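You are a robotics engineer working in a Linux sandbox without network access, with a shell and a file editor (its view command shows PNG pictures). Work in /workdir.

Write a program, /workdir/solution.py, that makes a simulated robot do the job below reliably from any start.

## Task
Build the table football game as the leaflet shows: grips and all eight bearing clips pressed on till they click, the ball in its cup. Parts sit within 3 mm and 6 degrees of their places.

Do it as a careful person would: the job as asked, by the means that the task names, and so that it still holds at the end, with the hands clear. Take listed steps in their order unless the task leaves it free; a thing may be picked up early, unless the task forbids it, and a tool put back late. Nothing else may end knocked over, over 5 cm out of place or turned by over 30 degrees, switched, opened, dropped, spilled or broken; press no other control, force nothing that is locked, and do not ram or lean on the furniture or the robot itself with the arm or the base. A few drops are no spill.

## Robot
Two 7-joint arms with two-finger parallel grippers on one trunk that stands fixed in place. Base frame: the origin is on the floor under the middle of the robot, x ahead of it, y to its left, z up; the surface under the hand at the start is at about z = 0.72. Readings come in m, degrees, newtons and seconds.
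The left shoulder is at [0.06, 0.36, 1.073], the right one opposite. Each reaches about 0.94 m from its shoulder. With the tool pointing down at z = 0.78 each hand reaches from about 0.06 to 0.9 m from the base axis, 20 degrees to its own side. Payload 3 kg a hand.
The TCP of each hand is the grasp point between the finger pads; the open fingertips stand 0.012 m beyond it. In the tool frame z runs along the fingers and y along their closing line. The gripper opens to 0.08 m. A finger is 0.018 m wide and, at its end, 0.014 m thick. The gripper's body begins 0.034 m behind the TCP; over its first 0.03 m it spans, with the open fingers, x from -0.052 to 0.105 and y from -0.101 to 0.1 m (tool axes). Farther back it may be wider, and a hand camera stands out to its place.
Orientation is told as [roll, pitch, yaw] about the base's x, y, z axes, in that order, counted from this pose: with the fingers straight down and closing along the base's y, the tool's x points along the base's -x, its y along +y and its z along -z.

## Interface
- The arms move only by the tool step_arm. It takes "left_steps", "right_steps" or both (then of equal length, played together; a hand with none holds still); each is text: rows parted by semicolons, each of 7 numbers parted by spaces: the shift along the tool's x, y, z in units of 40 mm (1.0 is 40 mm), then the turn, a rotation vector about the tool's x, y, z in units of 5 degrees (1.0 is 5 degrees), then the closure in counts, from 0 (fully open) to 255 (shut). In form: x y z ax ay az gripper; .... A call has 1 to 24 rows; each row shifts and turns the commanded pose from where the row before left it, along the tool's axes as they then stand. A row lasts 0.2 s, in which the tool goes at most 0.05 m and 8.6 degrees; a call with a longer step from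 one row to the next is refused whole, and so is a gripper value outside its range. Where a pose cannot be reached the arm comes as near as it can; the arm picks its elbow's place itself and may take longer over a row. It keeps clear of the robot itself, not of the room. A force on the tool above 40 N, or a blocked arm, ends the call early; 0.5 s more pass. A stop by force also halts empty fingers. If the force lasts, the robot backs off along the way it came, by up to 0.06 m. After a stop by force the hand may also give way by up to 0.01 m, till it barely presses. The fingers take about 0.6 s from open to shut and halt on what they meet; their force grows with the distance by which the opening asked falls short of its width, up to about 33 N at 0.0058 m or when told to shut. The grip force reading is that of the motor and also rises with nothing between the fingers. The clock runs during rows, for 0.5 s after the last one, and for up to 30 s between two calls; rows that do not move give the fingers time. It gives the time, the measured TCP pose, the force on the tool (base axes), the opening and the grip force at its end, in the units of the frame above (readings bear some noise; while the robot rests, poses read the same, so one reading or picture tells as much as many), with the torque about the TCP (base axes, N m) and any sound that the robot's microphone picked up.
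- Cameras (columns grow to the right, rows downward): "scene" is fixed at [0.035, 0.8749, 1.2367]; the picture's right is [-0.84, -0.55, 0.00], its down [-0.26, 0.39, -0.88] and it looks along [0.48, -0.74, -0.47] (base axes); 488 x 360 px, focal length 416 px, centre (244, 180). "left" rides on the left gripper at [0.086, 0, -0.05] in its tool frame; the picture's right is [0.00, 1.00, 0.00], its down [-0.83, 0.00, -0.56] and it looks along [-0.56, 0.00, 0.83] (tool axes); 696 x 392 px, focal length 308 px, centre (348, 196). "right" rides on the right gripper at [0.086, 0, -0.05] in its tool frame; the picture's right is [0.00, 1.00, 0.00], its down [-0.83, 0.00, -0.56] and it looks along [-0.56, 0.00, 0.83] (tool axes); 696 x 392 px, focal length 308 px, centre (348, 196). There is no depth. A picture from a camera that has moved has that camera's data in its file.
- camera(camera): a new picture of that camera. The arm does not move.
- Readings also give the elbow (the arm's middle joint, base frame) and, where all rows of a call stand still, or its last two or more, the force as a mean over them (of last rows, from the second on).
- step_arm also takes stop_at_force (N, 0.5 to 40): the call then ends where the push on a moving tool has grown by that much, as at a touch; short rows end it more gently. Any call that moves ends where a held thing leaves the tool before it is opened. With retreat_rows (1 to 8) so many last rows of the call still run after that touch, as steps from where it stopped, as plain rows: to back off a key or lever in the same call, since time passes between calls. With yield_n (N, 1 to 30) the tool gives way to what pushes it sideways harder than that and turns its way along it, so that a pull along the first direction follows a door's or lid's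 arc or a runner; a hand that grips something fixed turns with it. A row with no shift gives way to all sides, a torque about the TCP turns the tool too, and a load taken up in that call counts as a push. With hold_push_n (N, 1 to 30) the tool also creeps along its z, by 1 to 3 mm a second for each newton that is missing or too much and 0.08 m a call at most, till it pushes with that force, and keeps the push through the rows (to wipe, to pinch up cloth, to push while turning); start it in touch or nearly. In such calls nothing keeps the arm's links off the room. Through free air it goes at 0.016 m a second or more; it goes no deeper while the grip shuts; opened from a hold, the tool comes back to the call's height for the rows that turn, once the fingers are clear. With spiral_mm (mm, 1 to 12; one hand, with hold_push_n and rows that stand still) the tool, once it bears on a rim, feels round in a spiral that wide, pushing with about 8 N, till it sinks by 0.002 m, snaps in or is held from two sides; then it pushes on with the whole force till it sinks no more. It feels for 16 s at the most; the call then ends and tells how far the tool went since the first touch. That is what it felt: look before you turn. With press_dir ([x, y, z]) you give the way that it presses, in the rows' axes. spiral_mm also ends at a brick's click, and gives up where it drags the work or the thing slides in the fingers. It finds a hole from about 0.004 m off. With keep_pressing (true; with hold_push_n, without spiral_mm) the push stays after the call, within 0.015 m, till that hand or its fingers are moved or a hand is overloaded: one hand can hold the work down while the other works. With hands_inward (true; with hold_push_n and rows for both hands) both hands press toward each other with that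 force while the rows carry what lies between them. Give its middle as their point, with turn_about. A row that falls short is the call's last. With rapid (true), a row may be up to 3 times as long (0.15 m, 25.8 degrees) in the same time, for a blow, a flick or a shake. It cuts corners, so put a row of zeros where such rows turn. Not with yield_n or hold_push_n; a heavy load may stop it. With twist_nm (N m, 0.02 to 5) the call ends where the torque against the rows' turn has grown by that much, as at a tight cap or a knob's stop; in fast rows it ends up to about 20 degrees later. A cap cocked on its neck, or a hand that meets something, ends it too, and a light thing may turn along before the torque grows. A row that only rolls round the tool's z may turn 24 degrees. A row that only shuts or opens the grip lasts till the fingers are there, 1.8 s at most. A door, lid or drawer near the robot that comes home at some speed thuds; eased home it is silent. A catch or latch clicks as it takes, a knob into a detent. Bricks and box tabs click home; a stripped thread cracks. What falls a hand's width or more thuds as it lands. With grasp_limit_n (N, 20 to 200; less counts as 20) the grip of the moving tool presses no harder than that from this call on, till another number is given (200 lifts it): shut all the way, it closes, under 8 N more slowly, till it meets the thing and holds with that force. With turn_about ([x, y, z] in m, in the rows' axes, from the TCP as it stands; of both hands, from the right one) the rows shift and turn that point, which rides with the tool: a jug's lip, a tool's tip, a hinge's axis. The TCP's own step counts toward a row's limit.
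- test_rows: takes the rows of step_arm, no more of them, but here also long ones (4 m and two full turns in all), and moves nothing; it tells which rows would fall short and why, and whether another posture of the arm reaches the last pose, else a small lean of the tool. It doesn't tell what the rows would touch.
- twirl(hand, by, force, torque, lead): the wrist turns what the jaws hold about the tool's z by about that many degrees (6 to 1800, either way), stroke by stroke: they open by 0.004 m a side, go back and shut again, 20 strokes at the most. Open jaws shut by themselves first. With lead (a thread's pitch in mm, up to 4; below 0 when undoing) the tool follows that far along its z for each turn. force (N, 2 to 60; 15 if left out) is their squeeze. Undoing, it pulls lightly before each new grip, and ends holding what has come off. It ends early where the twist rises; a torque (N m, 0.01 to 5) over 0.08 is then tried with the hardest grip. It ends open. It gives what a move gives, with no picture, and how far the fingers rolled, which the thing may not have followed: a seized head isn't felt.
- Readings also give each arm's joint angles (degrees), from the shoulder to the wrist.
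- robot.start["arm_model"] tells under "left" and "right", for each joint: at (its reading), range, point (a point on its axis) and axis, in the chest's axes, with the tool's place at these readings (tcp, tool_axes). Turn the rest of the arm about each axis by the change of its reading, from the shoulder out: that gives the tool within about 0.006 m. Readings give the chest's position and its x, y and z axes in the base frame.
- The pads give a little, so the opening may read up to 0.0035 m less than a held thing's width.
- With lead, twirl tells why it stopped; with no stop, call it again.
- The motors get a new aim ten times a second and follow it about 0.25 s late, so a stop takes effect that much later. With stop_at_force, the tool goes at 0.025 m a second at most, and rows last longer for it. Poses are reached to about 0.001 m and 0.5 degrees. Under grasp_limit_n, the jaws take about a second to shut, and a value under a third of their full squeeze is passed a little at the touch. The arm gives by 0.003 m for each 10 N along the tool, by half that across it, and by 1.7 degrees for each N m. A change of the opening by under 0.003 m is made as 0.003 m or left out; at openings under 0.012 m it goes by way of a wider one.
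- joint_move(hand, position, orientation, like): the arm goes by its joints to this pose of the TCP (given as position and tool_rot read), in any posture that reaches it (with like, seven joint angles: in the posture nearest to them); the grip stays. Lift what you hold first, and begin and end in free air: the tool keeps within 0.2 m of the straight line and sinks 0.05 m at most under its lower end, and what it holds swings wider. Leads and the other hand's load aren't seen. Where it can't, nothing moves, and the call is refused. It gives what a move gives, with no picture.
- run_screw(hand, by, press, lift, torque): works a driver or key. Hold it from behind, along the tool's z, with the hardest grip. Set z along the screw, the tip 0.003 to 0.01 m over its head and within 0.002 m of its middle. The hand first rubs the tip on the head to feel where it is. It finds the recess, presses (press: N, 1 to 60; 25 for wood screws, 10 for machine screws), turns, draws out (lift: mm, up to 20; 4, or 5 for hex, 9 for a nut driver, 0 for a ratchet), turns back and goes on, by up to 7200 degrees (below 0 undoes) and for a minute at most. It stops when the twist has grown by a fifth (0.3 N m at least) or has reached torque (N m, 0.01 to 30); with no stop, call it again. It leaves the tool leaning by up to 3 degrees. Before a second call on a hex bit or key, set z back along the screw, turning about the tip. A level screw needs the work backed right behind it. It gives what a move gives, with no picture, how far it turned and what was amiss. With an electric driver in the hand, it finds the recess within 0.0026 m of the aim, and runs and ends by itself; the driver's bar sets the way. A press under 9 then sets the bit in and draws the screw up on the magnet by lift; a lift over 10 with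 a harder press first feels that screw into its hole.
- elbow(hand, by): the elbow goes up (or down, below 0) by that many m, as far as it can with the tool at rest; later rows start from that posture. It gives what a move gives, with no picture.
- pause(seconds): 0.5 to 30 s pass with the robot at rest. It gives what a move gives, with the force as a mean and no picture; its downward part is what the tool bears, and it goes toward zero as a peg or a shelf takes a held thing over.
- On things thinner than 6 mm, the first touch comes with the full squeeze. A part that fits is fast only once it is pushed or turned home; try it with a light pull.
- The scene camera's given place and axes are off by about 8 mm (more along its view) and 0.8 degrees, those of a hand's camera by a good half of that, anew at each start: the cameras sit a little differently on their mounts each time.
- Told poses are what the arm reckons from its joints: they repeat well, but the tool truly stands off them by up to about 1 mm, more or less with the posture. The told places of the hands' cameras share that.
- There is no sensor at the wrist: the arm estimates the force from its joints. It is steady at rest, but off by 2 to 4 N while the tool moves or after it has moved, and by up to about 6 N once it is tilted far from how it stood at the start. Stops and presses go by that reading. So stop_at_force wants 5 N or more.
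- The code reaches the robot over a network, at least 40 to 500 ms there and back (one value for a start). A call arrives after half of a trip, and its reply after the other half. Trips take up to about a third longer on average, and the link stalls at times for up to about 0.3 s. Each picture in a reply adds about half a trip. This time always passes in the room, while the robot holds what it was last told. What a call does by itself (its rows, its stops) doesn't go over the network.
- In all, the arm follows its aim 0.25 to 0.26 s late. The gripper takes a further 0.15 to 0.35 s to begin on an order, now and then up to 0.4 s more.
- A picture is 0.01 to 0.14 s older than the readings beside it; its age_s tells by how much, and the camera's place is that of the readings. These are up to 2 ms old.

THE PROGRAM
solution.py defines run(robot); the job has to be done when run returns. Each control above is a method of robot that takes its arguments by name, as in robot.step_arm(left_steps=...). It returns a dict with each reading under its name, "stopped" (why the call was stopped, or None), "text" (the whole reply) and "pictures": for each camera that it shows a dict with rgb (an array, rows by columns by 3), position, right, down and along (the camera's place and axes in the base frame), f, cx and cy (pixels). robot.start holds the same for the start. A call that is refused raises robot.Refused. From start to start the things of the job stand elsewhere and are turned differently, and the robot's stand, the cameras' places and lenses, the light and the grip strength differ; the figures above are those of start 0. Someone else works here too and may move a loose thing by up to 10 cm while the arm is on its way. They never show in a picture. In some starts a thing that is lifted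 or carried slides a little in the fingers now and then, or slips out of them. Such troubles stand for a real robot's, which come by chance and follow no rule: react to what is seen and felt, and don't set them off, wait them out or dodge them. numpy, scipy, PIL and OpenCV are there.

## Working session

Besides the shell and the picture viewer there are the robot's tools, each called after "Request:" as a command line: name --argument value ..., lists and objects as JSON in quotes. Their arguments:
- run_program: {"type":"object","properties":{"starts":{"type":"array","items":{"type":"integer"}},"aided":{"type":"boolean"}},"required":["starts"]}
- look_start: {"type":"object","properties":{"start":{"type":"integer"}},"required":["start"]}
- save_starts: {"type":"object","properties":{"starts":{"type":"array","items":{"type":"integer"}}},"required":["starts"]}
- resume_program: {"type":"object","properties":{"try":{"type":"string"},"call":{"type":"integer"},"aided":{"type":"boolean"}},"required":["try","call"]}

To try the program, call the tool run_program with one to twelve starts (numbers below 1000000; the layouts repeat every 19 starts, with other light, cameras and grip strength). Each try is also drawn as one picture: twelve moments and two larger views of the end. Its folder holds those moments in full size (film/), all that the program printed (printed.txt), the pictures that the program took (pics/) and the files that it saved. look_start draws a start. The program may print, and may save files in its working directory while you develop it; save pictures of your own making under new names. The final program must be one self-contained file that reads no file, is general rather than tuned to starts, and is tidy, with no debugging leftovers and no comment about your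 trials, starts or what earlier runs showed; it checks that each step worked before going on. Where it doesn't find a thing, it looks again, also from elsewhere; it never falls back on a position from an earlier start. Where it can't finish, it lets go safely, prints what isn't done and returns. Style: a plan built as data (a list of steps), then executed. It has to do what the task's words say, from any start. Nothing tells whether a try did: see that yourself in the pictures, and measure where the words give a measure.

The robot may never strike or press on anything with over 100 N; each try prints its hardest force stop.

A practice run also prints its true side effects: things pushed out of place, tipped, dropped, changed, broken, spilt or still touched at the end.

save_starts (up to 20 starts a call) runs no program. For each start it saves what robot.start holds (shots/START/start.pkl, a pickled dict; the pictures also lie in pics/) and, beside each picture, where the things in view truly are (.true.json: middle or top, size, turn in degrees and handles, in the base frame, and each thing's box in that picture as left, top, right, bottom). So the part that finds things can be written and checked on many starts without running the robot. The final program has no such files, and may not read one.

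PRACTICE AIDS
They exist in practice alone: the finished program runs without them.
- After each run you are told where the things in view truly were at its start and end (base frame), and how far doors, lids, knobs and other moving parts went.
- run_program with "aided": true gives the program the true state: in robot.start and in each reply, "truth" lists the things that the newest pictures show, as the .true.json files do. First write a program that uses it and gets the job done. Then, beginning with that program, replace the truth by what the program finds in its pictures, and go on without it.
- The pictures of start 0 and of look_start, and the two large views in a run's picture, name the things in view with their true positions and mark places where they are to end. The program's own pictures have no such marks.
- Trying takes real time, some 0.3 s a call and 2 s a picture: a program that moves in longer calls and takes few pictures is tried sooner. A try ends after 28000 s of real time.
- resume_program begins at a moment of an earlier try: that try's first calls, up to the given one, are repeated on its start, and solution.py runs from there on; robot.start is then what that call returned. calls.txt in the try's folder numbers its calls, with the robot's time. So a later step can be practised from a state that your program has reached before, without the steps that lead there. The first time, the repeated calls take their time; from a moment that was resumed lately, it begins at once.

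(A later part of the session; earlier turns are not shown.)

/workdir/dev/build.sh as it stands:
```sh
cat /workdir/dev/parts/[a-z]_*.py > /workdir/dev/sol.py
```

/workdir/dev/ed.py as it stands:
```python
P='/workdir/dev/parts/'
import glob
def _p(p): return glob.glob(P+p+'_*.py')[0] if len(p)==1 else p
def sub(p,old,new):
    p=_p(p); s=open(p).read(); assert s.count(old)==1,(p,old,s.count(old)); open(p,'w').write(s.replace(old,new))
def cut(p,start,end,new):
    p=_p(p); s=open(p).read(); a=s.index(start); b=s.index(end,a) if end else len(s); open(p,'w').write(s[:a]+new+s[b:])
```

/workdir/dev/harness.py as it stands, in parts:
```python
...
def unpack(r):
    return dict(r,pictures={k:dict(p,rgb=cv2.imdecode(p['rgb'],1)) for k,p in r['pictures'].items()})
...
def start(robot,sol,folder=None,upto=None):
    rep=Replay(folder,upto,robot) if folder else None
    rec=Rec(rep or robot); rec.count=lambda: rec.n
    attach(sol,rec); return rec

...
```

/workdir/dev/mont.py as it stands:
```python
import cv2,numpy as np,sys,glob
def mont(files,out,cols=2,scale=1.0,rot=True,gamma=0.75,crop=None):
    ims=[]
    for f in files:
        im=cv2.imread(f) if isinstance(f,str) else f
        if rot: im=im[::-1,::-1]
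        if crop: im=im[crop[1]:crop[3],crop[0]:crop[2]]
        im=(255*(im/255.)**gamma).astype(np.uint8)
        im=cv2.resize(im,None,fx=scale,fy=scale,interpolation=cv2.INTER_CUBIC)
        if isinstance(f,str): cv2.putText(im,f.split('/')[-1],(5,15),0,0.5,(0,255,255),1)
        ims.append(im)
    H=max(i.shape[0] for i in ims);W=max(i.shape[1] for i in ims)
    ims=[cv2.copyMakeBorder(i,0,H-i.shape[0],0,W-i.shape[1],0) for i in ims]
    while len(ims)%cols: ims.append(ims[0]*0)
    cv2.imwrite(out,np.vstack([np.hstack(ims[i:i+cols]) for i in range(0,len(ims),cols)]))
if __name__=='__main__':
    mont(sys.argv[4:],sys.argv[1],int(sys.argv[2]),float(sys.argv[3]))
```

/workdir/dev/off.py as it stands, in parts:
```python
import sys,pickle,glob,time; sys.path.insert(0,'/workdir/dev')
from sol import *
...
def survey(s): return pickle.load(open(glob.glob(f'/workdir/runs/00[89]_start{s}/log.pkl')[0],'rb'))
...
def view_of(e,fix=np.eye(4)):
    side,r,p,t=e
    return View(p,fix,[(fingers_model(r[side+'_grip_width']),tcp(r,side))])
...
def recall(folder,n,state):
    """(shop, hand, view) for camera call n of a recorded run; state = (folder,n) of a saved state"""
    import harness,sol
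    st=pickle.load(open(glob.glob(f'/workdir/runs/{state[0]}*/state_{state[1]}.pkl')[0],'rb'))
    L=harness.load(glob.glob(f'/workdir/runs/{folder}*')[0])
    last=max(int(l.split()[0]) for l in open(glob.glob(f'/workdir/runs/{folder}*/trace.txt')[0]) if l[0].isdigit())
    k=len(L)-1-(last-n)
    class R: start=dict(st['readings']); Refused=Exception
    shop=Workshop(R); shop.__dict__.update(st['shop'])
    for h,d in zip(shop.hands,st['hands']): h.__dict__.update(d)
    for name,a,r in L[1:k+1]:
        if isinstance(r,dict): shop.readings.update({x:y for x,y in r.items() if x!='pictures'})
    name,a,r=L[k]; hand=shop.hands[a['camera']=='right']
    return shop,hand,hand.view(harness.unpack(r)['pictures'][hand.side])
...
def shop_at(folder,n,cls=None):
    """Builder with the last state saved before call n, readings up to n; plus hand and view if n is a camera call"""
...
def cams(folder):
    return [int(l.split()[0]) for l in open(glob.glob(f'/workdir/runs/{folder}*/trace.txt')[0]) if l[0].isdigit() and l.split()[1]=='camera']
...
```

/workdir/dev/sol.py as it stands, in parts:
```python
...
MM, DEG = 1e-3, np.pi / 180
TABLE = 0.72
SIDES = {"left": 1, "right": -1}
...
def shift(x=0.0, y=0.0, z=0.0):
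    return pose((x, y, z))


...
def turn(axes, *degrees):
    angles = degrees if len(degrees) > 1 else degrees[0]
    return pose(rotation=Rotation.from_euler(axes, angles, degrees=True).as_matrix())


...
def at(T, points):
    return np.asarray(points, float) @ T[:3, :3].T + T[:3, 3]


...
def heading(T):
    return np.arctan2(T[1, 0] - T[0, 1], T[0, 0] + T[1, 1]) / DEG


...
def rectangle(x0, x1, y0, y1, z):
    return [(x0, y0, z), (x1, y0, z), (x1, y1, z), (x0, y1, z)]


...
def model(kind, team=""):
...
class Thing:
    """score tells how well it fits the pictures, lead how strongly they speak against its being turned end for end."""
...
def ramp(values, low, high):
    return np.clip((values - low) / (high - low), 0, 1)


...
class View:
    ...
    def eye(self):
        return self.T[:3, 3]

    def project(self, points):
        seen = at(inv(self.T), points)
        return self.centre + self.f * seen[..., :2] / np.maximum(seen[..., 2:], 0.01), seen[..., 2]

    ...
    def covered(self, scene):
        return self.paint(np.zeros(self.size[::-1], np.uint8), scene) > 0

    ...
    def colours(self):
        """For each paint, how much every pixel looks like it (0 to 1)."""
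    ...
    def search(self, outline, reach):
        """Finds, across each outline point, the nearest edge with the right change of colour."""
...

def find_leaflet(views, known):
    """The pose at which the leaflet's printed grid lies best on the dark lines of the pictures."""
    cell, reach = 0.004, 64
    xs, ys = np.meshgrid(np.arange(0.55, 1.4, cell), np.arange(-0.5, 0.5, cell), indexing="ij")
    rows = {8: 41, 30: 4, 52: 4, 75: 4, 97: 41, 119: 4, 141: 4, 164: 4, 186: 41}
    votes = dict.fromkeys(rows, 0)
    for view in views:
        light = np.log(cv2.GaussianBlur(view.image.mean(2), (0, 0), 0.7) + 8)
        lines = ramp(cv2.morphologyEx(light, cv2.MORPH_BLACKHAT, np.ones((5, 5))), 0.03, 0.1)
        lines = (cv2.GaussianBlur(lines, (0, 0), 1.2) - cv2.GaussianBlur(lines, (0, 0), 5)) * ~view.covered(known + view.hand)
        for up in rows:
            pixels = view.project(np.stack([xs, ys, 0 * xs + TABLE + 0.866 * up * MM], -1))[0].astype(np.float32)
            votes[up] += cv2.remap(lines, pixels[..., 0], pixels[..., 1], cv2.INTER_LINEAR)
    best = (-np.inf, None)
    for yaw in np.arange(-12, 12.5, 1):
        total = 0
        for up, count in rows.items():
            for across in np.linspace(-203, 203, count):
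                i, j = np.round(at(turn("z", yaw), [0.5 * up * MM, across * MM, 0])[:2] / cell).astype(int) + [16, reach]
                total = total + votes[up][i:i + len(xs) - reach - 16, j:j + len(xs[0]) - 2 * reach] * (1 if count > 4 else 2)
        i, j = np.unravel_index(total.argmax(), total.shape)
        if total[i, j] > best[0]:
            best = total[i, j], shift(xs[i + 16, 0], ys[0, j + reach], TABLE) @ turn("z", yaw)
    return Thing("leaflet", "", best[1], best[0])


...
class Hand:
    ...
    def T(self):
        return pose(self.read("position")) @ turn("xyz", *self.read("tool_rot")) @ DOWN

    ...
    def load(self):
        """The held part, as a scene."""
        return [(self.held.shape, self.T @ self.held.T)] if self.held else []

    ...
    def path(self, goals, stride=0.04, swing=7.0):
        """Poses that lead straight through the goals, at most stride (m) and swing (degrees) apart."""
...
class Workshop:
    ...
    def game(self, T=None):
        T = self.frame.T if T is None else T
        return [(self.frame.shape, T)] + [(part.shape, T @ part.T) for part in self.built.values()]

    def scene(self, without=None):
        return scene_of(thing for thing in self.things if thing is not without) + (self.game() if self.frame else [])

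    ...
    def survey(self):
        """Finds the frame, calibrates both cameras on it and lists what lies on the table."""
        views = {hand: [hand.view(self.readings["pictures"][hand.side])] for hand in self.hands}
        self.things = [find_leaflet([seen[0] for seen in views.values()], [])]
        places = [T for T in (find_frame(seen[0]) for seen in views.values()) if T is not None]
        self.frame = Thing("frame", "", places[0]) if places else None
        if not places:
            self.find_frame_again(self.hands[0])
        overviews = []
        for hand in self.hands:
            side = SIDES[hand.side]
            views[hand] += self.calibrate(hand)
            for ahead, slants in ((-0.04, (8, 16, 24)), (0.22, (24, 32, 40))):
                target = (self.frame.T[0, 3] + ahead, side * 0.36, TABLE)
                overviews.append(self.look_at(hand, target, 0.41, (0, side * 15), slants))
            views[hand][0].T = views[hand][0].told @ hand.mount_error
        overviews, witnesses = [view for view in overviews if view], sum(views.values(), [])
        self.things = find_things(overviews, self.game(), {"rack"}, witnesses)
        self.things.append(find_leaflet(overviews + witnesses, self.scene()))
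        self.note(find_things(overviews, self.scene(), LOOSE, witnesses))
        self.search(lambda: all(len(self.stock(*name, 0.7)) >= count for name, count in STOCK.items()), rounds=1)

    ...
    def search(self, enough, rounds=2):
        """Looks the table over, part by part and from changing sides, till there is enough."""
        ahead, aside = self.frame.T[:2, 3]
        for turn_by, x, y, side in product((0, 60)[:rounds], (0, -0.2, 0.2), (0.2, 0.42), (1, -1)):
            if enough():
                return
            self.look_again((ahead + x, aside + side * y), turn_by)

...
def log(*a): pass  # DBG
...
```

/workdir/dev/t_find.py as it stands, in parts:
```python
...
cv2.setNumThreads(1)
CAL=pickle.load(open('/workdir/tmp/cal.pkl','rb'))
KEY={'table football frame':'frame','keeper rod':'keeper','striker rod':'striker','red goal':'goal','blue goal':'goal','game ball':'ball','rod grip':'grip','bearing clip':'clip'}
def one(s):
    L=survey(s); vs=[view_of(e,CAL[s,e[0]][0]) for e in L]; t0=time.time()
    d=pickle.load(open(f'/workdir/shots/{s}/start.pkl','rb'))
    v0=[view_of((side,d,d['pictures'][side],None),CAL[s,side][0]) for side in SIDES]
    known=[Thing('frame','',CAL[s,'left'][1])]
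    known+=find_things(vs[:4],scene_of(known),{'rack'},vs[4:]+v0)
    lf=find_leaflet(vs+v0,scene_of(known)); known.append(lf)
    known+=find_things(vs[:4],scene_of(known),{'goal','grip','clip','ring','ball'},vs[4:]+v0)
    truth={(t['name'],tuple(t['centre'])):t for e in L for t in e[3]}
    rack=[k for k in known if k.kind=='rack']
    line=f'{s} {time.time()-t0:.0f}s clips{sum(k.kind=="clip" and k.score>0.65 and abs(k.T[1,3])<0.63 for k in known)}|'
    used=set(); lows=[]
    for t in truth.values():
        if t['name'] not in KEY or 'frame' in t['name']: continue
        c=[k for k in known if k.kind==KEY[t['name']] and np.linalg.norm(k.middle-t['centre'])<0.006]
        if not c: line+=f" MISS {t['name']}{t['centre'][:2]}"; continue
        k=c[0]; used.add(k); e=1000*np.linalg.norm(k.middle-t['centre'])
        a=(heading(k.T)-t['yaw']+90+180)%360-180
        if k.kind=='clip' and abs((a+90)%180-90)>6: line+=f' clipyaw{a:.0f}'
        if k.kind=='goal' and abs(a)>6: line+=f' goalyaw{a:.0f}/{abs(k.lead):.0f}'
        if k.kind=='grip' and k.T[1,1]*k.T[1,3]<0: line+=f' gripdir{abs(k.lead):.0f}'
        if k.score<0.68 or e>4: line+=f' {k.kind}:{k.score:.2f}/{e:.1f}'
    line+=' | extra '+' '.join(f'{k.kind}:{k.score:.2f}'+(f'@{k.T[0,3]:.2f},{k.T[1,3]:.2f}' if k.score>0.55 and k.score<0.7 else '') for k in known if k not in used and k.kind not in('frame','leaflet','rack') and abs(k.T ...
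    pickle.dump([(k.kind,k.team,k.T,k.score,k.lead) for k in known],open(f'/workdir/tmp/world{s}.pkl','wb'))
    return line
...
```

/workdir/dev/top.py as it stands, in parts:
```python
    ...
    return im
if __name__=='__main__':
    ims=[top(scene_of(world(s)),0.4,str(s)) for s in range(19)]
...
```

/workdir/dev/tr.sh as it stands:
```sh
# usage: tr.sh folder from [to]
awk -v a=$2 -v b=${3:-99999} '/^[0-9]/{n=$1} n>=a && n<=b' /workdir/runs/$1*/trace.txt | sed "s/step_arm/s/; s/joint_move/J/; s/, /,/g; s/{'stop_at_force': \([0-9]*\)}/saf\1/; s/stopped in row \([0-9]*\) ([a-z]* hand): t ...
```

View /workdir/tmp/a.png

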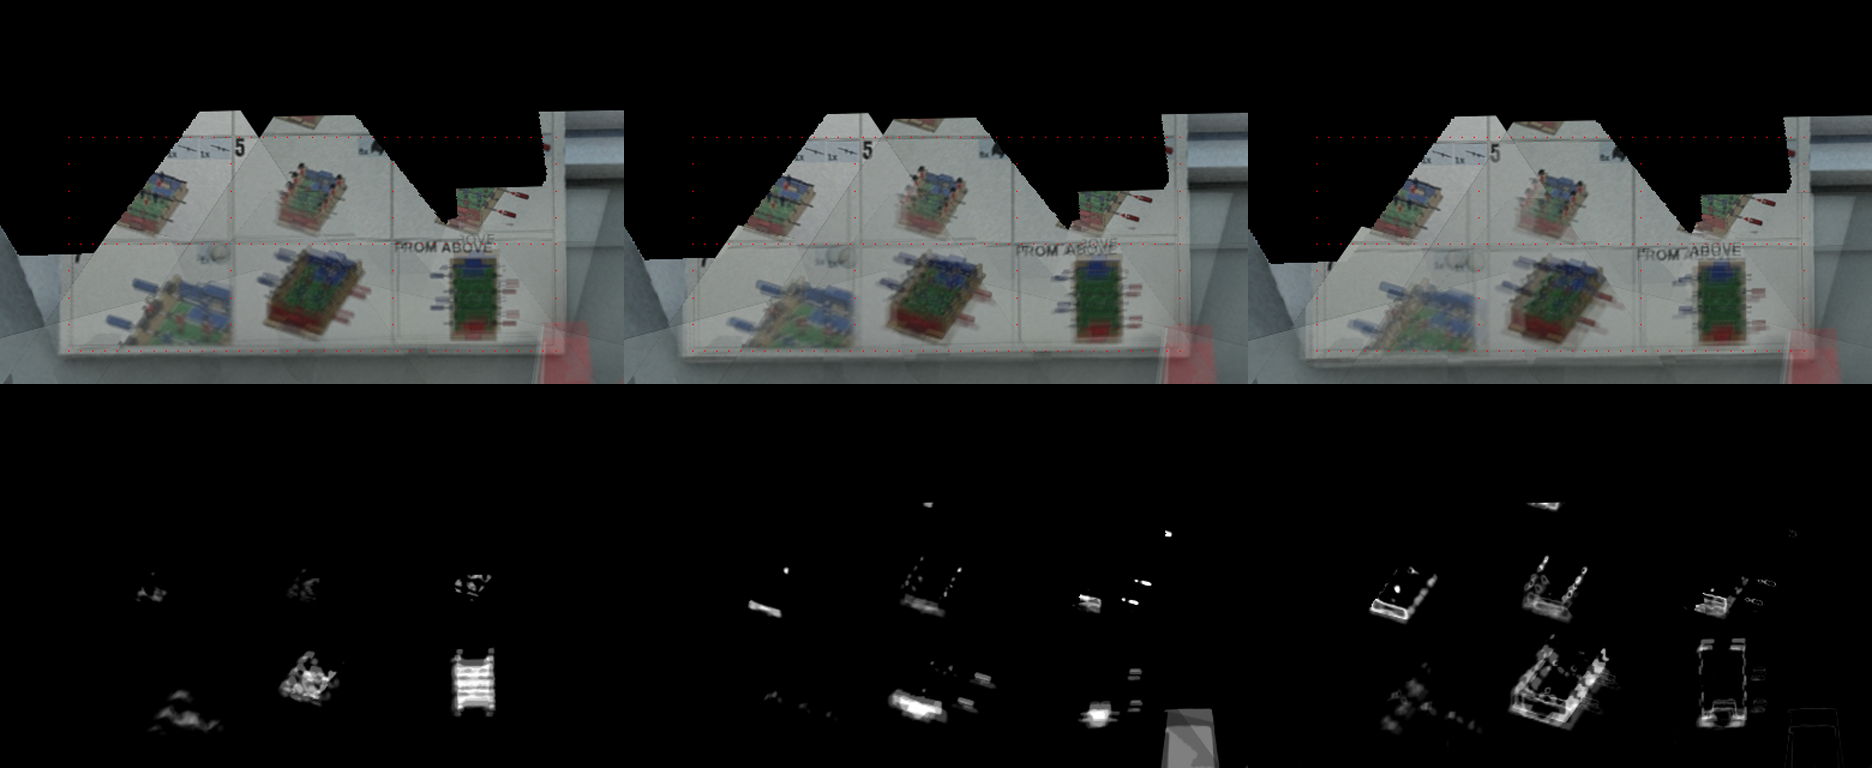

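```bash
cd /workdir; export OMP_NUM_THREADS=1 OPENBLAS_NUM_THREADS=1; python - <<'E'
import sys; sys.path.insert(0,'/workdir/dev')
from ed import *
cut('d','def find_leaflet',None,'''# What is printed on the leaflet: the kind of mark, mm up the board, mm across it, and its weight.
PRINTS = [*(("line", up, np.linspace(-203, 203, 41), 1) for up in (11, 100, 189)),
          *(("line", up, np.linspace(-203, 203, 4), 2) for up in (33, 55, 78, 122, 144, 167)),
          ("green", 56, (3, -135), 40), ("green", 26, (108,), 20), ("green", 135, (135, 8, -134), 20)]


def find_leaflet(views, known):
    """The pose at which the leaflet's grid and its drawn pitches lie best on the pictures."""
    cell, back, reach = 0.004, 16, 64
    xs, ys = np.meshgrid(np.arange(0.55, 1.4, cell), np.arange(-0.5, 0.5, cell), indexing="ij")
    votes = np.zeros((len(PRINTS), *xs.shape))
    for view in views:
        free = cv2.erode(np.float32(~view.covered(known + view.hand)), np.ones((9, 9)))
        light = np.log(cv2.GaussianBlur(view.image.mean(2), (0, 0), 0.7) + 8)
        lines = ramp(cv2.morphologyEx(light, cv2.MORPH_BLACKHAT, np.ones((5, 5))), 0.03, 0.1)
        maps = {name: cv2.GaussianBlur(marks * free, (0, 0), blur) - cv2.GaussianBlur(marks * free, (0, 0), 4 * blur)
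                for name, marks, blur in (("line", lines, 1.2), ("green", view.colours["green"], 6))}
        for row, (name, up, _, weight) in zip(votes, PRINTS):
            pixels = view.project(np.stack([xs, ys, 0 * xs + TABLE + 0.866 * up * MM], -1))[0].astype(np.float32)
            row += weight * cv2.remap(maps[name], pixels, None, cv2.INTER_LINEAR)
    best = Thing("leaflet", "", np.eye(4), -np.inf)
    for yaw in range(-12, 13):
        total = 0
        for row, (_, up, places, _) in zip(votes, PRINTS):
            for across in places:
                i, j = np.round(at(turn("z", yaw), [0.5 * up * MM, across * MM, 0])[:2] / cell).astype(int) + [back, reach]
                total = total + row[i:i + len(xs) - reach - back, j:j + len(xs[0]) - 2 * reach]
        i, j = np.unravel_index(total.argmax(), total.shape)
        if total[i, j] > best.score:
            best.T, best.score = shift(xs[i + back, 0], ys[0, j + reach], TABLE) @ turn("z", yaw), total[i, j]
    return best


''')
sub('g','''        self.things = [find_leaflet([seen[0] for seen in views.values()], [])]
''','')
sub('g','''        if not places:
''','''        self.things = [find_leaflet([seen[0] for seen in views.values()], self.scene())]
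        if not places:
''')
E
sh dev/build.sh; cat > dev/t_leaf.py <<'E'
import sys; sys.path.insert(0,'/workdir/dev')
from off import *
from multiprocessing import Pool
cv2.setNumThreads(1)
CAL=pickle.load(open('/workdir/tmp/cal.pkl','rb'))
up,ac=np.mgrid[230:-20:-1,250:-250:-1]
def one(s):
    if isinstance(s,int):
        vs=[view_of(e,CAL[s,e[0]][0]) for e in survey(s)]; game=[(model('frame'),CAL[s,'left'][1])]
        d=pickle.load(open(f'/workdir/shots/{s}/start.pkl','rb'))
    else:
        vs=[shop_at(s,n)[2] for n in cams(s)[:12]]; game=shop_at(s,cams(s)[0])[0].game()
        import harness; d=harness.unpack(harness.load(glob.glob(f'/workdir/runs/{s}*')[0])[0][2])
    v0=[view_of((side,d,d['pictures'][side],None)) for side in SIDES]
    l0=find_leaflet(v0,game); lf=find_leaflet(vs,game)
    def rect(v,img): return cv2.remap(img,v.project(at(lf.T,np.stack([0.5*up,ac,0.866*up],-1)*MM))[0].astype(np.float32),None,cv2.INTER_LINEAR)
    w=[rect(v,(~v.covered(v.hand+game)).astype(np.float32)) for v in vs]
    im=(sum(rect(v,v.image[...,::-1].copy())*k[...,None] for v,k in zip(vs,w))/(sum(w)[...,None]+1e-3)).astype(np.uint8)
    cv2.rectangle(im,(250-213,-5),(250+213,230),(0,0,255),1); cv2.putText(im,str(s),(5,20),0,0.7,(0,255,255),2)
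    return im,f'{s} {lf.T[:2,3]} {heading(lf.T):.0f} sc{lf.score:.0f} | first d{(l0.T-lf.T)[:2,3]*1000} {heading(l0.T)-heading(lf.T):.0f} sc{l0.score:.0f}'
if __name__=='__main__':
    with Pool(2) as p: res=p.map(one,[*range(19),'019_start0',*[f'020_start{k}' for k in (1,2,3,4)]],1)
    for r in res: print(r[1])
    mont([r[0] for r in res],'/workdir/tmp/a.png',5,0.66,False,0.8)
E
time python dev/t_leaf.py
```

```text
0 [0.714 0.072] 0 sc276 | first d[-12.   4.] 1 sc98
1 [ 0.802 -0.048] -6 sc250 | first d[ 0. 20.] 0 sc72
2 [ 0.802 -0.036] -2 sc243 | first d[ 4. -4.] 0 sc53
3 [ 0.798 -0.072] 1 sc235 | first d[8. 0.] -2 sc79
4 [0.754 0.036] -2 sc362 | first d[0. 4.] 3 sc76
5 [ 0.758 -0.108] 4 sc236 | first d[ 8. -4.] -1 sc86
6 [0.846 0.104] 4 sc211 | first d[-4. -4.] 0 sc59
7 [0.842 0.096] -6 sc305 | first d[-12.  -4.] 0 sc69
8 [ 0.882 -0.044] 0 sc233 | first d[-4.  0.] -2 sc62
9 [0.906 0.016] -6 sc186 | first d[-4.  0.] 0 sc70
10 [ 0.758 -0.056] -1 sc252 | first d[ 0. -4.] 1 sc93
11 [0.822 0.06 ] 1 sc245 | first d[0. 4.] 0 sc64
12 [ 0.714 -0.016] 2 sc215 | first d[-4.  0.] 0 sc73
13 [ 0.866 -0.004] 2 sc209 | first d[   0. -136.] 2 sc69
14 [ 0.846 -0.1  ] -2 sc240 | first d[-4.  8.] 2 sc82
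15 [ 0.702 -0.192] -1 sc261 | first d[12. -8.] 0 sc105
16 [0.778 0.024] -2 sc273 | first d[ 0. -8.] 0 sc90
17 [ 0.81  -0.024] 2 sc202 | first d[0. 0.] 0 sc94
18 [ 0.862 -0.04 ] 0 sc189 | first d[-4.  0.] 0 sc57
019_start0 [0.706 0.072] 0 sc163 | first d[-4.  4.] 1 sc98
020_start1 [ 0.814 -0.052] -6 sc165 | first d[-12.  24.] 0 sc72
020_start2 [ 0.802 -0.04 ] -2 sc134 | first d[4. 0.] 0 sc53
020_start3 [ 0.798 -0.068] 1 sc181 | first d[ 8. -4.] -2 sc79
020_start4 [0.754 0.036] -2 sc203 | first d[0. 4.] 3 sc76
real	0m16.373s
user	0m29.375s
sys	0m1.836s
```

View /workdir/tmp/a.png

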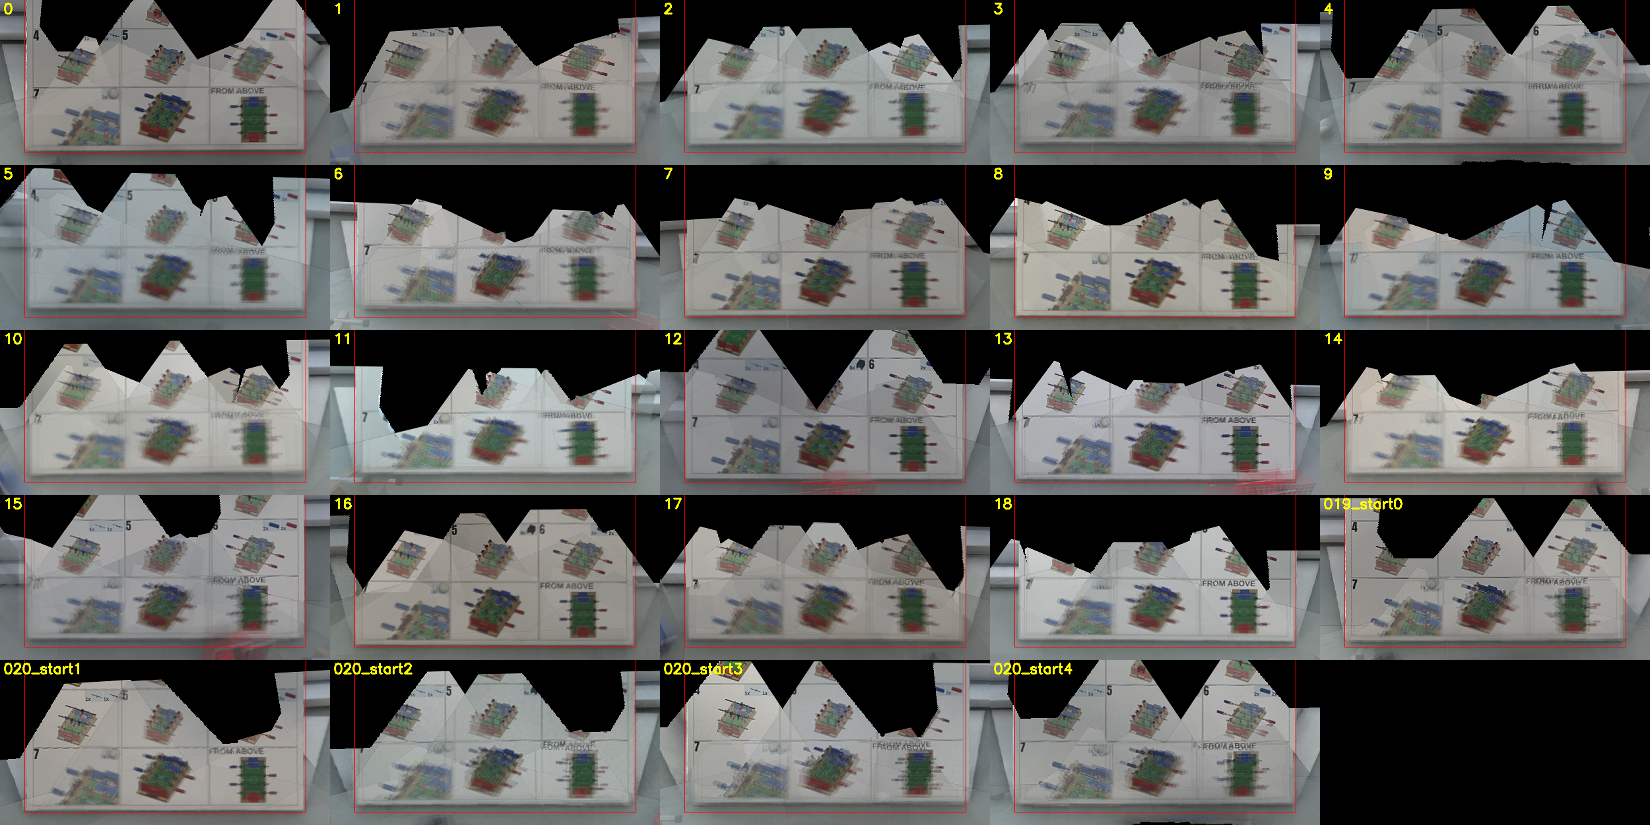

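```bash
cd /workdir; grep -n -E 'stops so far|stopped' runs/020_start3/trace.txt | grep -v 'changed by as much' | awk -F'stops so far' '{k=substr($2,1,4); if(k!=p) print; p=k}' | cut -c1-330; sh dev/tr.sh 020_start3 225 243 150; grep -E '# frame|## STEP' runs/020_start3/trace.txt | cut -c1-75 | sed -n 14,50p
```

```text
598:436 step_arm {'stop_at_force': 6} t756.6 r p[474.7, -131.5, 815.1] r[0.0, -0.1, -5.8] F[-1.7, 0.8, 1.3] w18.3 stopped in row 2 (right hand): the force on the tool passed its limit at 40 N (the readings are from after the stop); the commanded pose is now the measured one stops so far=1, the hardest at 40 N stopped in row 2 (r
602:439 step_arm {'stop_at_force': 6} t760.1 r p[475.5, -130.5, 814.8] r[0.0, -0.1, -5.8] F[-1.6, 1.0, 1.5] w18.3 stopped in row 3 (right hand): the force on the tool passed its limit at 40 N (the readings are from after the stop); the commanded pose is now the measured one stops so far=2, the hardest at 40 N stopped in row 3 (r
225 J  t427.7 l p[495.5,306.3,869.9] r[0.2,0.0,25.1] F[-1.1,0.8,-1.0] w80.0 
226 s  t429.4 l p[496.0,305.9,827.1] r[0.1,-0.1,25.2] F[-0.1,2.4,-0.2] w80.0 
227 camera left
   # inspect clip 0.84 0 [-0.0984,-0.0574,0.0,0.0,0.0,0.2875]
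228 s  t431.9 l p[495.9,306.0,827.2] r[0.1,-0.1,25.2] F[-0.3,2.5,0.0] w30.6 
229 s saf7 t436.4 l p[495.8,305.5,735.8] r[0.1,-0.1,25.2] F[-1.5,2.0,0.0] w30.6 
230 s  t437.8 l p[495.7,305.6,735.9] r[0.1,-0.1,25.2] F[-1.3,1.9,-0.2] w18.4 
231 camera left
   # load clip [0.72,0.72,0.27,0.2,0.16] 64 w18.4 [-0.8802,1.1285,-0.0] 
232 s  t440.0 l p[494.7,305.5,831.1] r[0.2,0.0,25.2] F[-1.6,1.5,-0.8] w18.4 
233 s  t441.1 l p[495.6,305.7,870.2] r[0.1,0.0,25.2] F[-1.0,2.6,-0.8] w18.4 
234 J  t443.5 l p[492.8,51.5,870.2] r[-0.1,0.0,-6.1] F[-1.3,0.6,-0.7] w18.4 
235 s  t445.7 l p[492.4,50.4,832.6] r[-0.1,0.0,-6.1] F[-2.4,2.0,-0.8] w18.4 
236 camera left
   # load clip [0.88,0.88,0.49,0.18,0.18] 42 w18.4 [0.3749,0.7228,-0.0] 
   # frame 0.93 896 [-0.08,-1.08,0.05,-1.49,0.01,-0.35]
237 s saf6 t448.6 l p[492.4,49.2,816.4] r[-0.1,0.0,-6.1] F[-1.5,1.5,-0.1] w18.4 
238 s saf6 t450.2 l p[492.5,49.1,813.8] r[-0.1,0.0,-6.1] F[-1.5,0.7,0.5] w18.4 TOUCH4
   # enter (0,0) h12.1 [0.0794,-0.1304]
239 s  t451.3 l p[492.5,49.4,815.9] r[-0.1,0.0,-6.1] F[-2.0,1.9,-2.7] w18.4 
240 s saf6 t452.4 l p[492.5,49.4,815.8] r[-0.1,0.0,-6.1] F[-2.0,2.0,-2.7] w18.4 
241 s saf6 t453.8 l p[493.1,49.9,813.9] r[-0.1,0.0,-6.1] F[-1.4,1.9,-0.9] w18.4 TOUCH3
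   # enter (0,0.8) h12.2 [0.5888,0.73]
242 s  t455.0 l p[493.0,49.8,815.7] r[-0.1,0.0,-6.1] F[-0.8,1.2,-1.3] w18.4 
243 s saf6 t456.0 l p[492.3,48.5,815.9] r[-0.1,0.0,-6.1] F[-1.4,1.2,-0.9] w18.4 
   ## STEP 8 lay rod blue keeper cpu35 real323
   # frame 0.97 1079 [-0.25, 0.91, -0.33, -1.16, -2.62, -0.12]
   ## STEP 9 press clip clip on the red keeper rod at the cup's wall cpu38 
   # frame 0.93 896 [-0.08, -1.08, 0.05, -1.49, 0.01, -0.35]
   ## STEP 10 press clip clip on the blue striker rod at the cup's wall cpu
   # frame 0.93 648 [-0.12, 0.16, 0.11, -2.33, -0.54, 1.85]
   ## STEP 11 press clip clip on the red striker rod at the cup's wall cpu5
   # frame 0.96 914 [0.17, 0.5, 0.05, -0.12, -0.12, -1.43]
   ## STEP 12 press clip clip on the blue keeper rod at the cup's wall cpu5
   # frame 0.94 607 [-0.29, -0.24, 0.22, -0.98, -0.37, 2.8]
   ## STEP 13 press clip clip on the red keeper rod at the wall without the
   # frame 0.95 846 [0.7167, 0.3461, -0.038, 0.8594, -0.362, 0.9063]
   ## STEP 14 press clip clip on the blue striker rod at the wall without t
   # frame 0.96 1039 [-1.78, -3.27, -0.41, -1.02, 0.5, 13.04]
   ## STEP 15 press clip clip on the red striker rod at the wall without th
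   # frame 0.93 822 [0.36, -0.41, 0.05, -0.77, -1.28, -0.95]
   ## STEP 16 press clip clip on the blue keeper rod at the wall without th
   # frame 0.83 597 [1.68, -3.68, 0.53, -0.84, -0.76, -12.98]
   # frame 0.88 579 [0.476, -0.1241, 0.2203, 0.6072, -0.2242, 1.0033]
   ## STEP 17 press grip red grip on the red keeper rod cpu62 real1040
   # frame 0.80 488 [-0.98, 1.19, -0.21, 3.21, -1.62, 3.05]
   ## STEP 18 press grip red grip on the red striker rod cpu65 real1144
   # frame 0.85 395 [-0.33, -0.3, -0.57, 4.17, -0.31, 3.57]
   ## STEP 19 press grip blue grip on the blue striker rod cpu67 real1258
   # frame 0.78 477 [0.82, -2.23, -0.04, -3.16, -1.8, -7.02]
   ## STEP 20 press grip blue grip on the blue keeper rod cpu69 real1337
   # frame 0.80 543 [0.52, 0.14, -0.19, -1.25, -1.83, -5.73]
   ## STEP 21 straighten on the red keeper rod cpu72 real1433
   # frame 0.94 906 [-0.62, 0.95, -0.24, 0.17, -1.48, 4.86]
   # frame 0.95 915 [0.04, 0.01, -0.26, 0.2, -1.43, -0.04]
   ## STEP 22 straighten on the blue striker rod cpu74 real1452
   # frame 0.95 1136 [0.0839, -0.2508, -0.2286, -0.1178, -1.1109, 0.8149]
   ## STEP 23 straighten on the red striker rod cpu75 real1455
   # frame 0.96 1096 [-0.09, 0.15, -0.16, -0.35, -1.39, -0.36]
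   # frame 0.96 1115 [0.05, -0.11, -0.19, -0.42, -1.4, 0.05]
   ## STEP 24 straighten on the blue keeper rod cpu79 real1472
   # frame 0.96 896 [0.0582, 0.0676, -0.3218, -1.0814, 0.013, 1.1755]
```

```bash
cd /workdir; sh dev/tr.sh 020_start3 424 450 130 | grep -v '^[0-9]* s  '; python dev/mont.py tmp/a.png 2 0.6 runs/020_start3/v{227_clip,231_load,236_load,236_frame}.jpg runs/020_start3/v42[0-9]_{load,frame}.jpg; ls runs/020_start3/v4[2-5]*
```

```text
425 camera right
   # load clip [0.62,0.63,0.57,0.22,0.13] 59 w18.3 [-0.2676,-0.012,-0.0] true[1.8,-0.1,-1.1] tilt0
   # frame 0.95 846 [0.7167,0.3461,-0.038,0.8594,-0.362,0.9063]
426 s saf6 t744.3 r p[473.8,-131.1,817.3] r[0.0,-0.1,-5.8] F[-0.9,0.6,1.9] w18.3 
427 s saf6 t745.7 r p[473.7,-131.1,814.9] r[0.0,-0.1,-5.8] F[-2.2,0.7,4.1] w18.3 TOUCH3
   # enter (0,0) h12.8 [0.0502,0.1667]
429 s saf6 t747.9 r p[473.8,-131.2,816.8] r[0.0,-0.1,-5.8] F[-1.4,0.9,2.0] w18.3 
430 s saf6 t749.4 r p[474.2,-130.4,814.8] r[0.0,0.0,-5.8] F[-3.4,0.3,5.3] w18.3 TOUCH3
   # enter (0,0.8) h12.7 [0.4468,0.915]
432 s saf6 t751.6 r p[473.2,-132.0,816.8] r[0.0,-0.1,-5.8] F[-2.2,1.0,1.6] w18.3 
433 s saf6 t753.2 r p[473.8,-131.9,814.6] r[0.0,-0.1,-5.8] F[-2.2,0.9,2.9] w18.3 TOUCH3
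   # enter (0,-0.8) h12.5 [0.2333,-0.6187]
435 s saf6 t755.4 r p[475.2,-131.5,816.6] r[0.0,-0.1,-5.8] F[-1.7,1.0,1.8] w18.3 
436 s saf6 t756.6 r p[474.7,-131.5,815.1] r[0.0,-0.1,-5.8] F[-1.7,0.8,1.3] w18.3 stopped in row 2 (right hand): the force on the t
   # enter (1.6,0) h13.0 [1.0867,-0.1263]
438 s saf6 t758.9 r p[475.6,-130.4,816.8] r[0.0,-0.1,-5.8] F[-1.7,1.0,0.8] w18.3  stops so far=1,the hardest at 40 N
439 s saf6 t760.1 r p[475.5,-130.5,814.8] r[0.0,-0.1,-5.8] F[-1.6,1.0,1.5] w18.3 stopped in row 3 (right hand): the force on the t
   # enter (1.6,0.8) h12.7 [1.78,0.95]
441 s saf6 t762.3 r p[475.8,-132.8,817.0] r[0.0,-0.1,-5.8] F[-1.0,0.6,2.2] w18.3  stops so far=2,the hardest at 40 N
442 s saf6 t763.9 r p[475.6,-132.4,814.7] r[0.0,-0.1,-5.8] F[-0.5,0.9,3.1] w18.3 TOUCH3
   # enter (1.6,-0.8) h12.6 [2.08,-0.93]
444 s saf6 t766.0 r p[472.6,-131.2,817.0] r[0.0,-0.1,-5.8] F[-0.9,1.3,2.7] w18.3  stops so far=2,the hardest at 40 N
445 s saf6 t768.1 r p[472.3,-130.9,805.3] r[0.0,-0.1,-5.8] F[-0.8,1.9,3.7] w18.3 TOUCH6
   # enter (-1.6,0) h3.2 [-1.37,0.21]
runs/020_start3/v420_load.jpg
runs/020_start3/v425_frame.jpg
runs/020_start3/v425_load.jpg
runs/020_start3/v455_seated.jpg
runs/020_start3/v459_clip.jpg
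```

View /workdir/tmp/a.png

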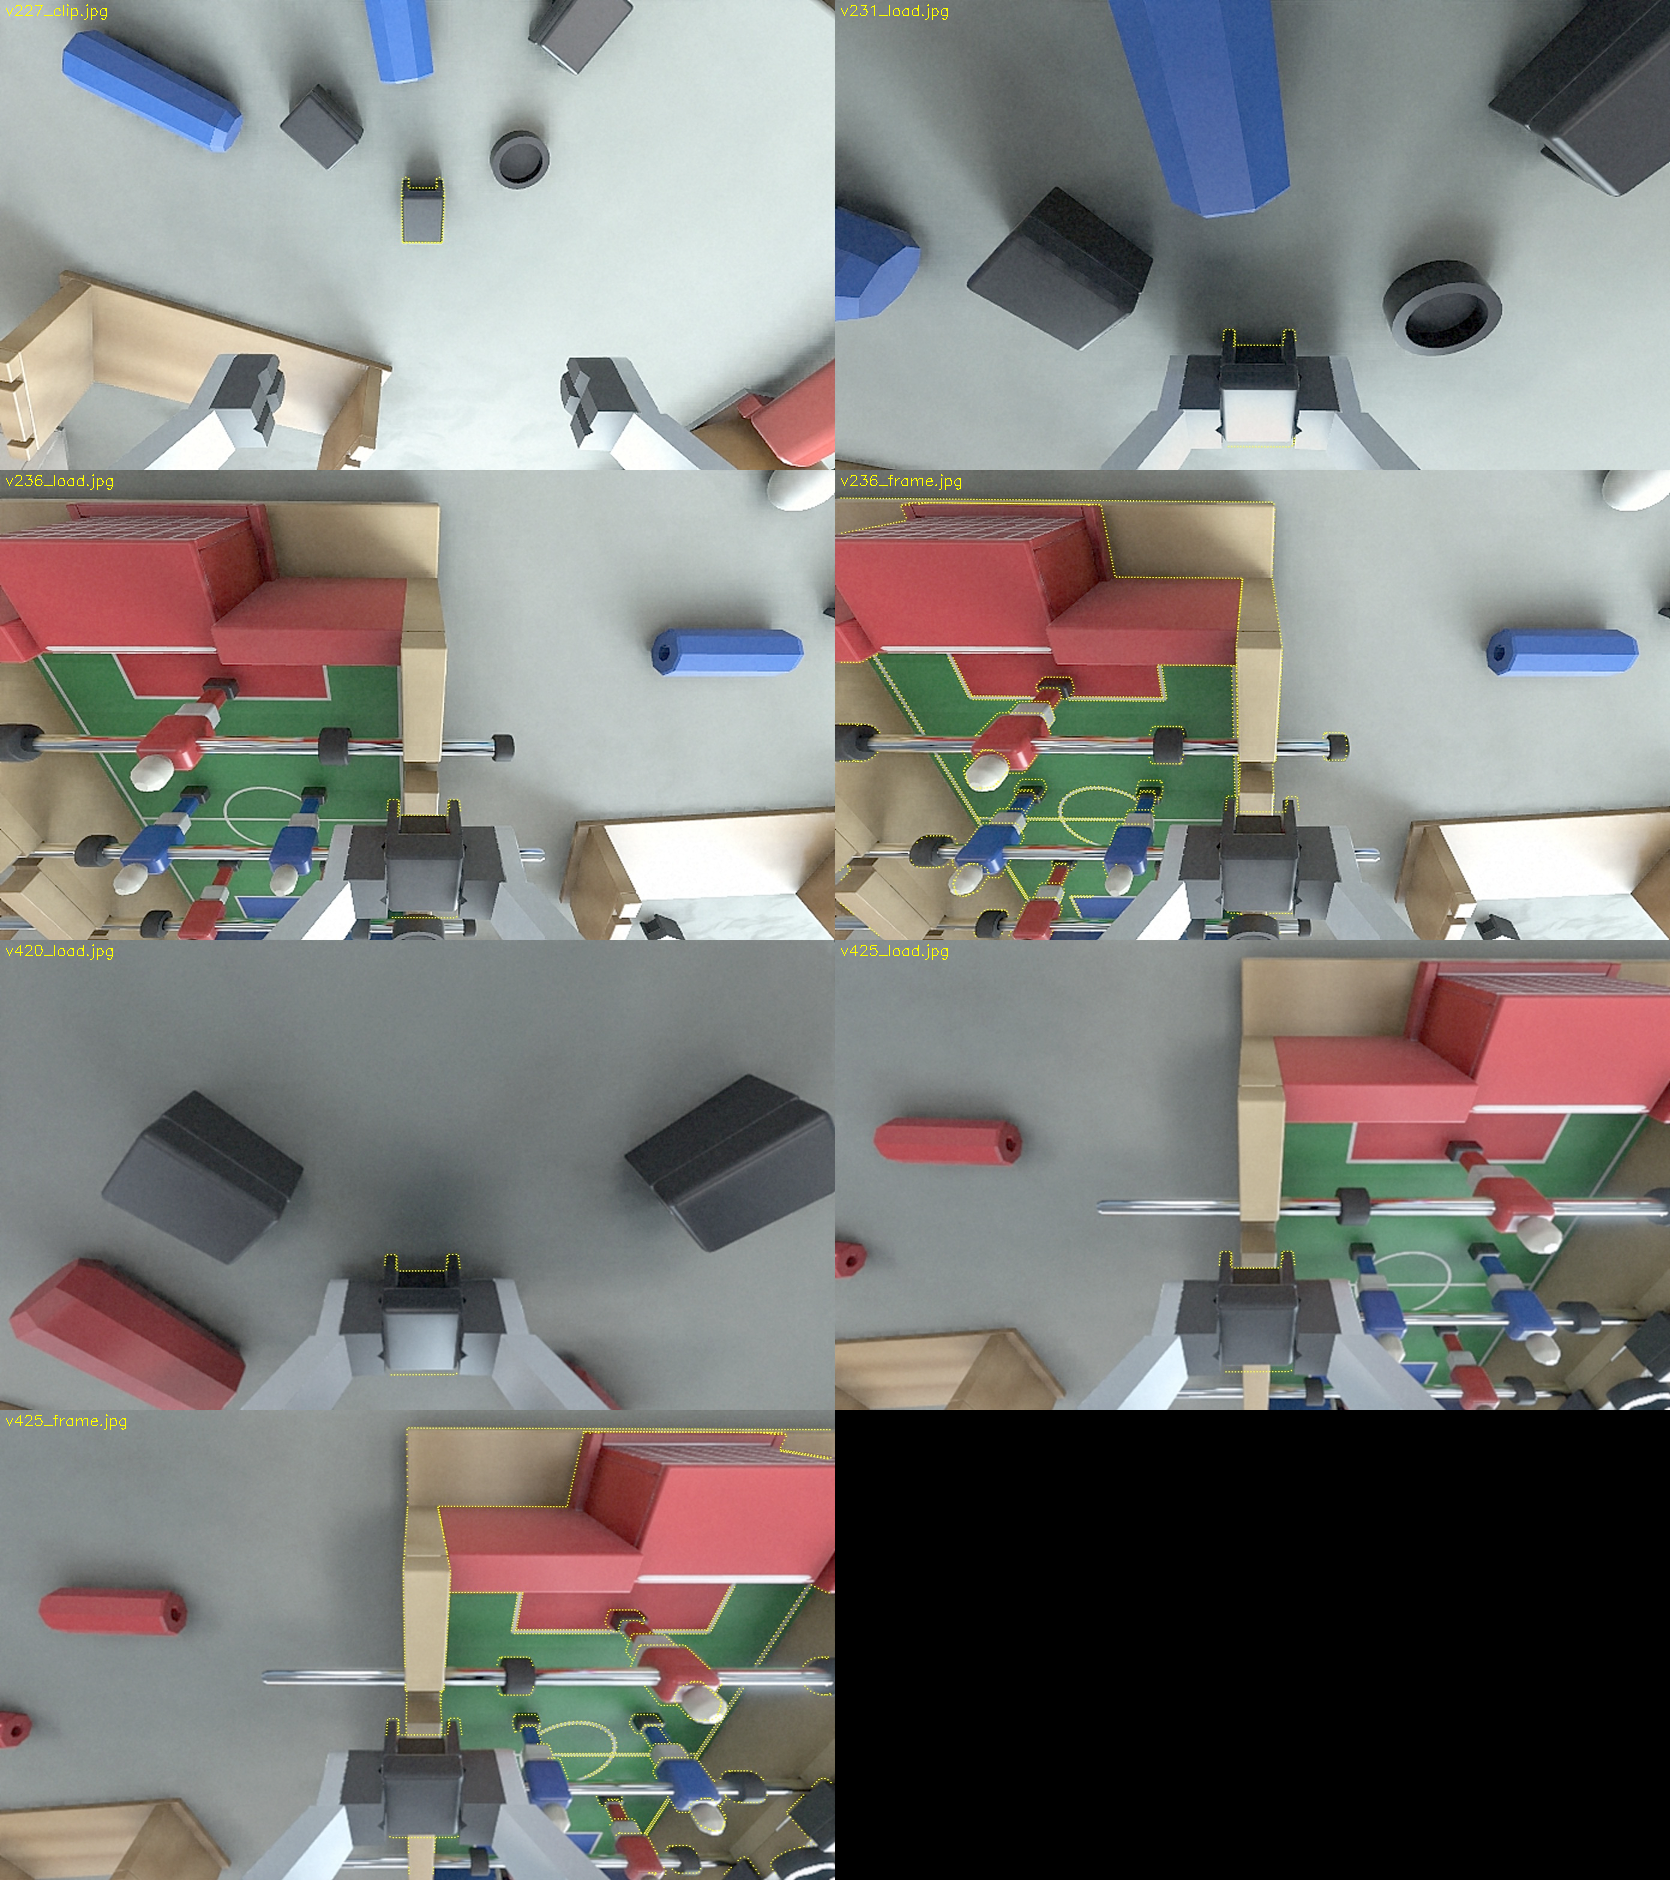

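```bash
cd /workdir; cat > dev/enters.py <<'E'
import sys,re,glob
for f in sorted(sum((glob.glob(f'/workdir/runs/{a}*/trace.txt') for a in sys.argv[1:]),[])):
    out={};side='';rot=''
    for l in open(f):
        m=re.search(r'## STEP (\d+) (\w+) (\w+)',l)
        if m: key=m[1]+m[3][:2]
        m=re.search(r' ([lr]) p\[.*?\] r\[(.*?)\]',l)
        if m and l[0].isdigit(): side=m[1]; rot=[round(float(x)) for x in m[2].split(',')]
        m=re.search(r'# enter \((.*?)\) h(\S+) \[(.*?)\]',l)
        if m: out.setdefault(key,[]).append((side,rot,[round(float(x),1) for x in m[1].split(',')],m[2],[round(float(x),1) for x in m[3].split(',')]))
    print(f.split('/')[-2],' | '.join(f"{k}{v[-1][0]} "+(f"n{len(v)} {v[-1][2]} " if len(v)>1 else '')+f"h{v[-1][3]} {v[-1][4]}".replace(' ','',9).replace('[',' [') for k,v in out.items()))
E
python dev/enters.py 020; grep calibrated runs/020*/trace.txt | cut -c1-160
```

```text
020_start1 2gor n4 [-0.4, -1.0] h-1.1 [0.5,-0.6] | 3gol n2 [-0.4, 0.0] h0.3 [-0.3,0.3] | 5ror h-0.1 [-0.4,-0.5] | 6ror h0.5 [-0.5,0.3] | 7rol h0.4 [0.6,-0.4] | 8rol n3 [-0.7, 0.0] h1.9 [0.3,-0.1] | 9cll h1.5 [-0.2,-0.1] | 10cll n2 [0.0, 0.8] h1.7 [-0.3,0.8] | 11cll n3 [0.0, -0.8] h1.8 [-0.2,-1.1] | 12clr h0.3 [0.0,-0.2] | 13clr h1.6 [0.2,-0.2] | 14cll h2.9 [0.2,-0.2] | 15clr h3.0 [-0.1,0.2] | 17grr h-0.6 [-0.3,0.2] | 18grr h-0.1 [0.2,-0.5] | 19grl h11.0 [0.0,-0.3] | 20grl h1.6 [-0.0,-1.0] | 25bal h1.2 [0.1,0.4]
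runs/020_start1/trace.txt:   # calibrated left 4 [-5.43, -5.57, -10.15, -6.23, -3.78, -4.01] [0.556, -0.0871, 0.7199] -3.6641 2.1043
runs/020_start1/trace.txt:   # calibrated right 4 [-2.89, -2.48, -4.87, -0.88, 0.53, -1.03] [0.5567, -0.0867, 0.7203] -3.9214 2.1077
runs/020_start2/trace.txt:   # calibrated left 4 [-0.02, 0.87, -3.78, 1.38, -0.25, -6.68] [0.5643, -0.0291, 0.72] -2.6717 1.6462
runs/020_start2/trace.txt:   # calibrated right 4 [-1.9, -5.44, -4.54, 0.51, 6.71, -3.06] [0.565, -0.029, 0.7202] -2.7415 1.7488
runs/020_start3/trace.txt:   # calibrated left 4 [-1.77, -1.41, -4.38, 0.67, 1.83, -5.6] [0.5838, -0.0521, 0.72] -6.1897 2.3284
runs/020_start3/trace.txt:   # calibrated right 4 [-1.65, 3.25, -0.71, -2.69, 6.02, 3.18] [0.5828, -0.0517, 0.7199] -5.917 2.4622
runs/020_start4/trace.txt:   # calibrated left 4 [-4.92, -1.81, 0.12, -2.81, -8.31, 2.28] [0.5633, -0.0047, 0.7198] -2.6152 2.08
runs/020_start4/trace.txt:   # calibrated right 4 [-5.01, -4.12, -1.82, -1.9, 2.63, 3.75] [0.5619, -0.0046, 0.7201] -2.3469 2.5605Traceback (most recent call last):
  File "/workdir/dev/enters.py", line 10, in <module>
    if m: out.setdefault(key,[]).append((side,rot,[round(float(x),1) for x in m[1].split(',')],m[2],[round(float(x),1) for x in m[3].split(',')]))
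                                                         ~~~~~^^^
ValueError: could not convert string to float: 'np.float64(1.1)'
```

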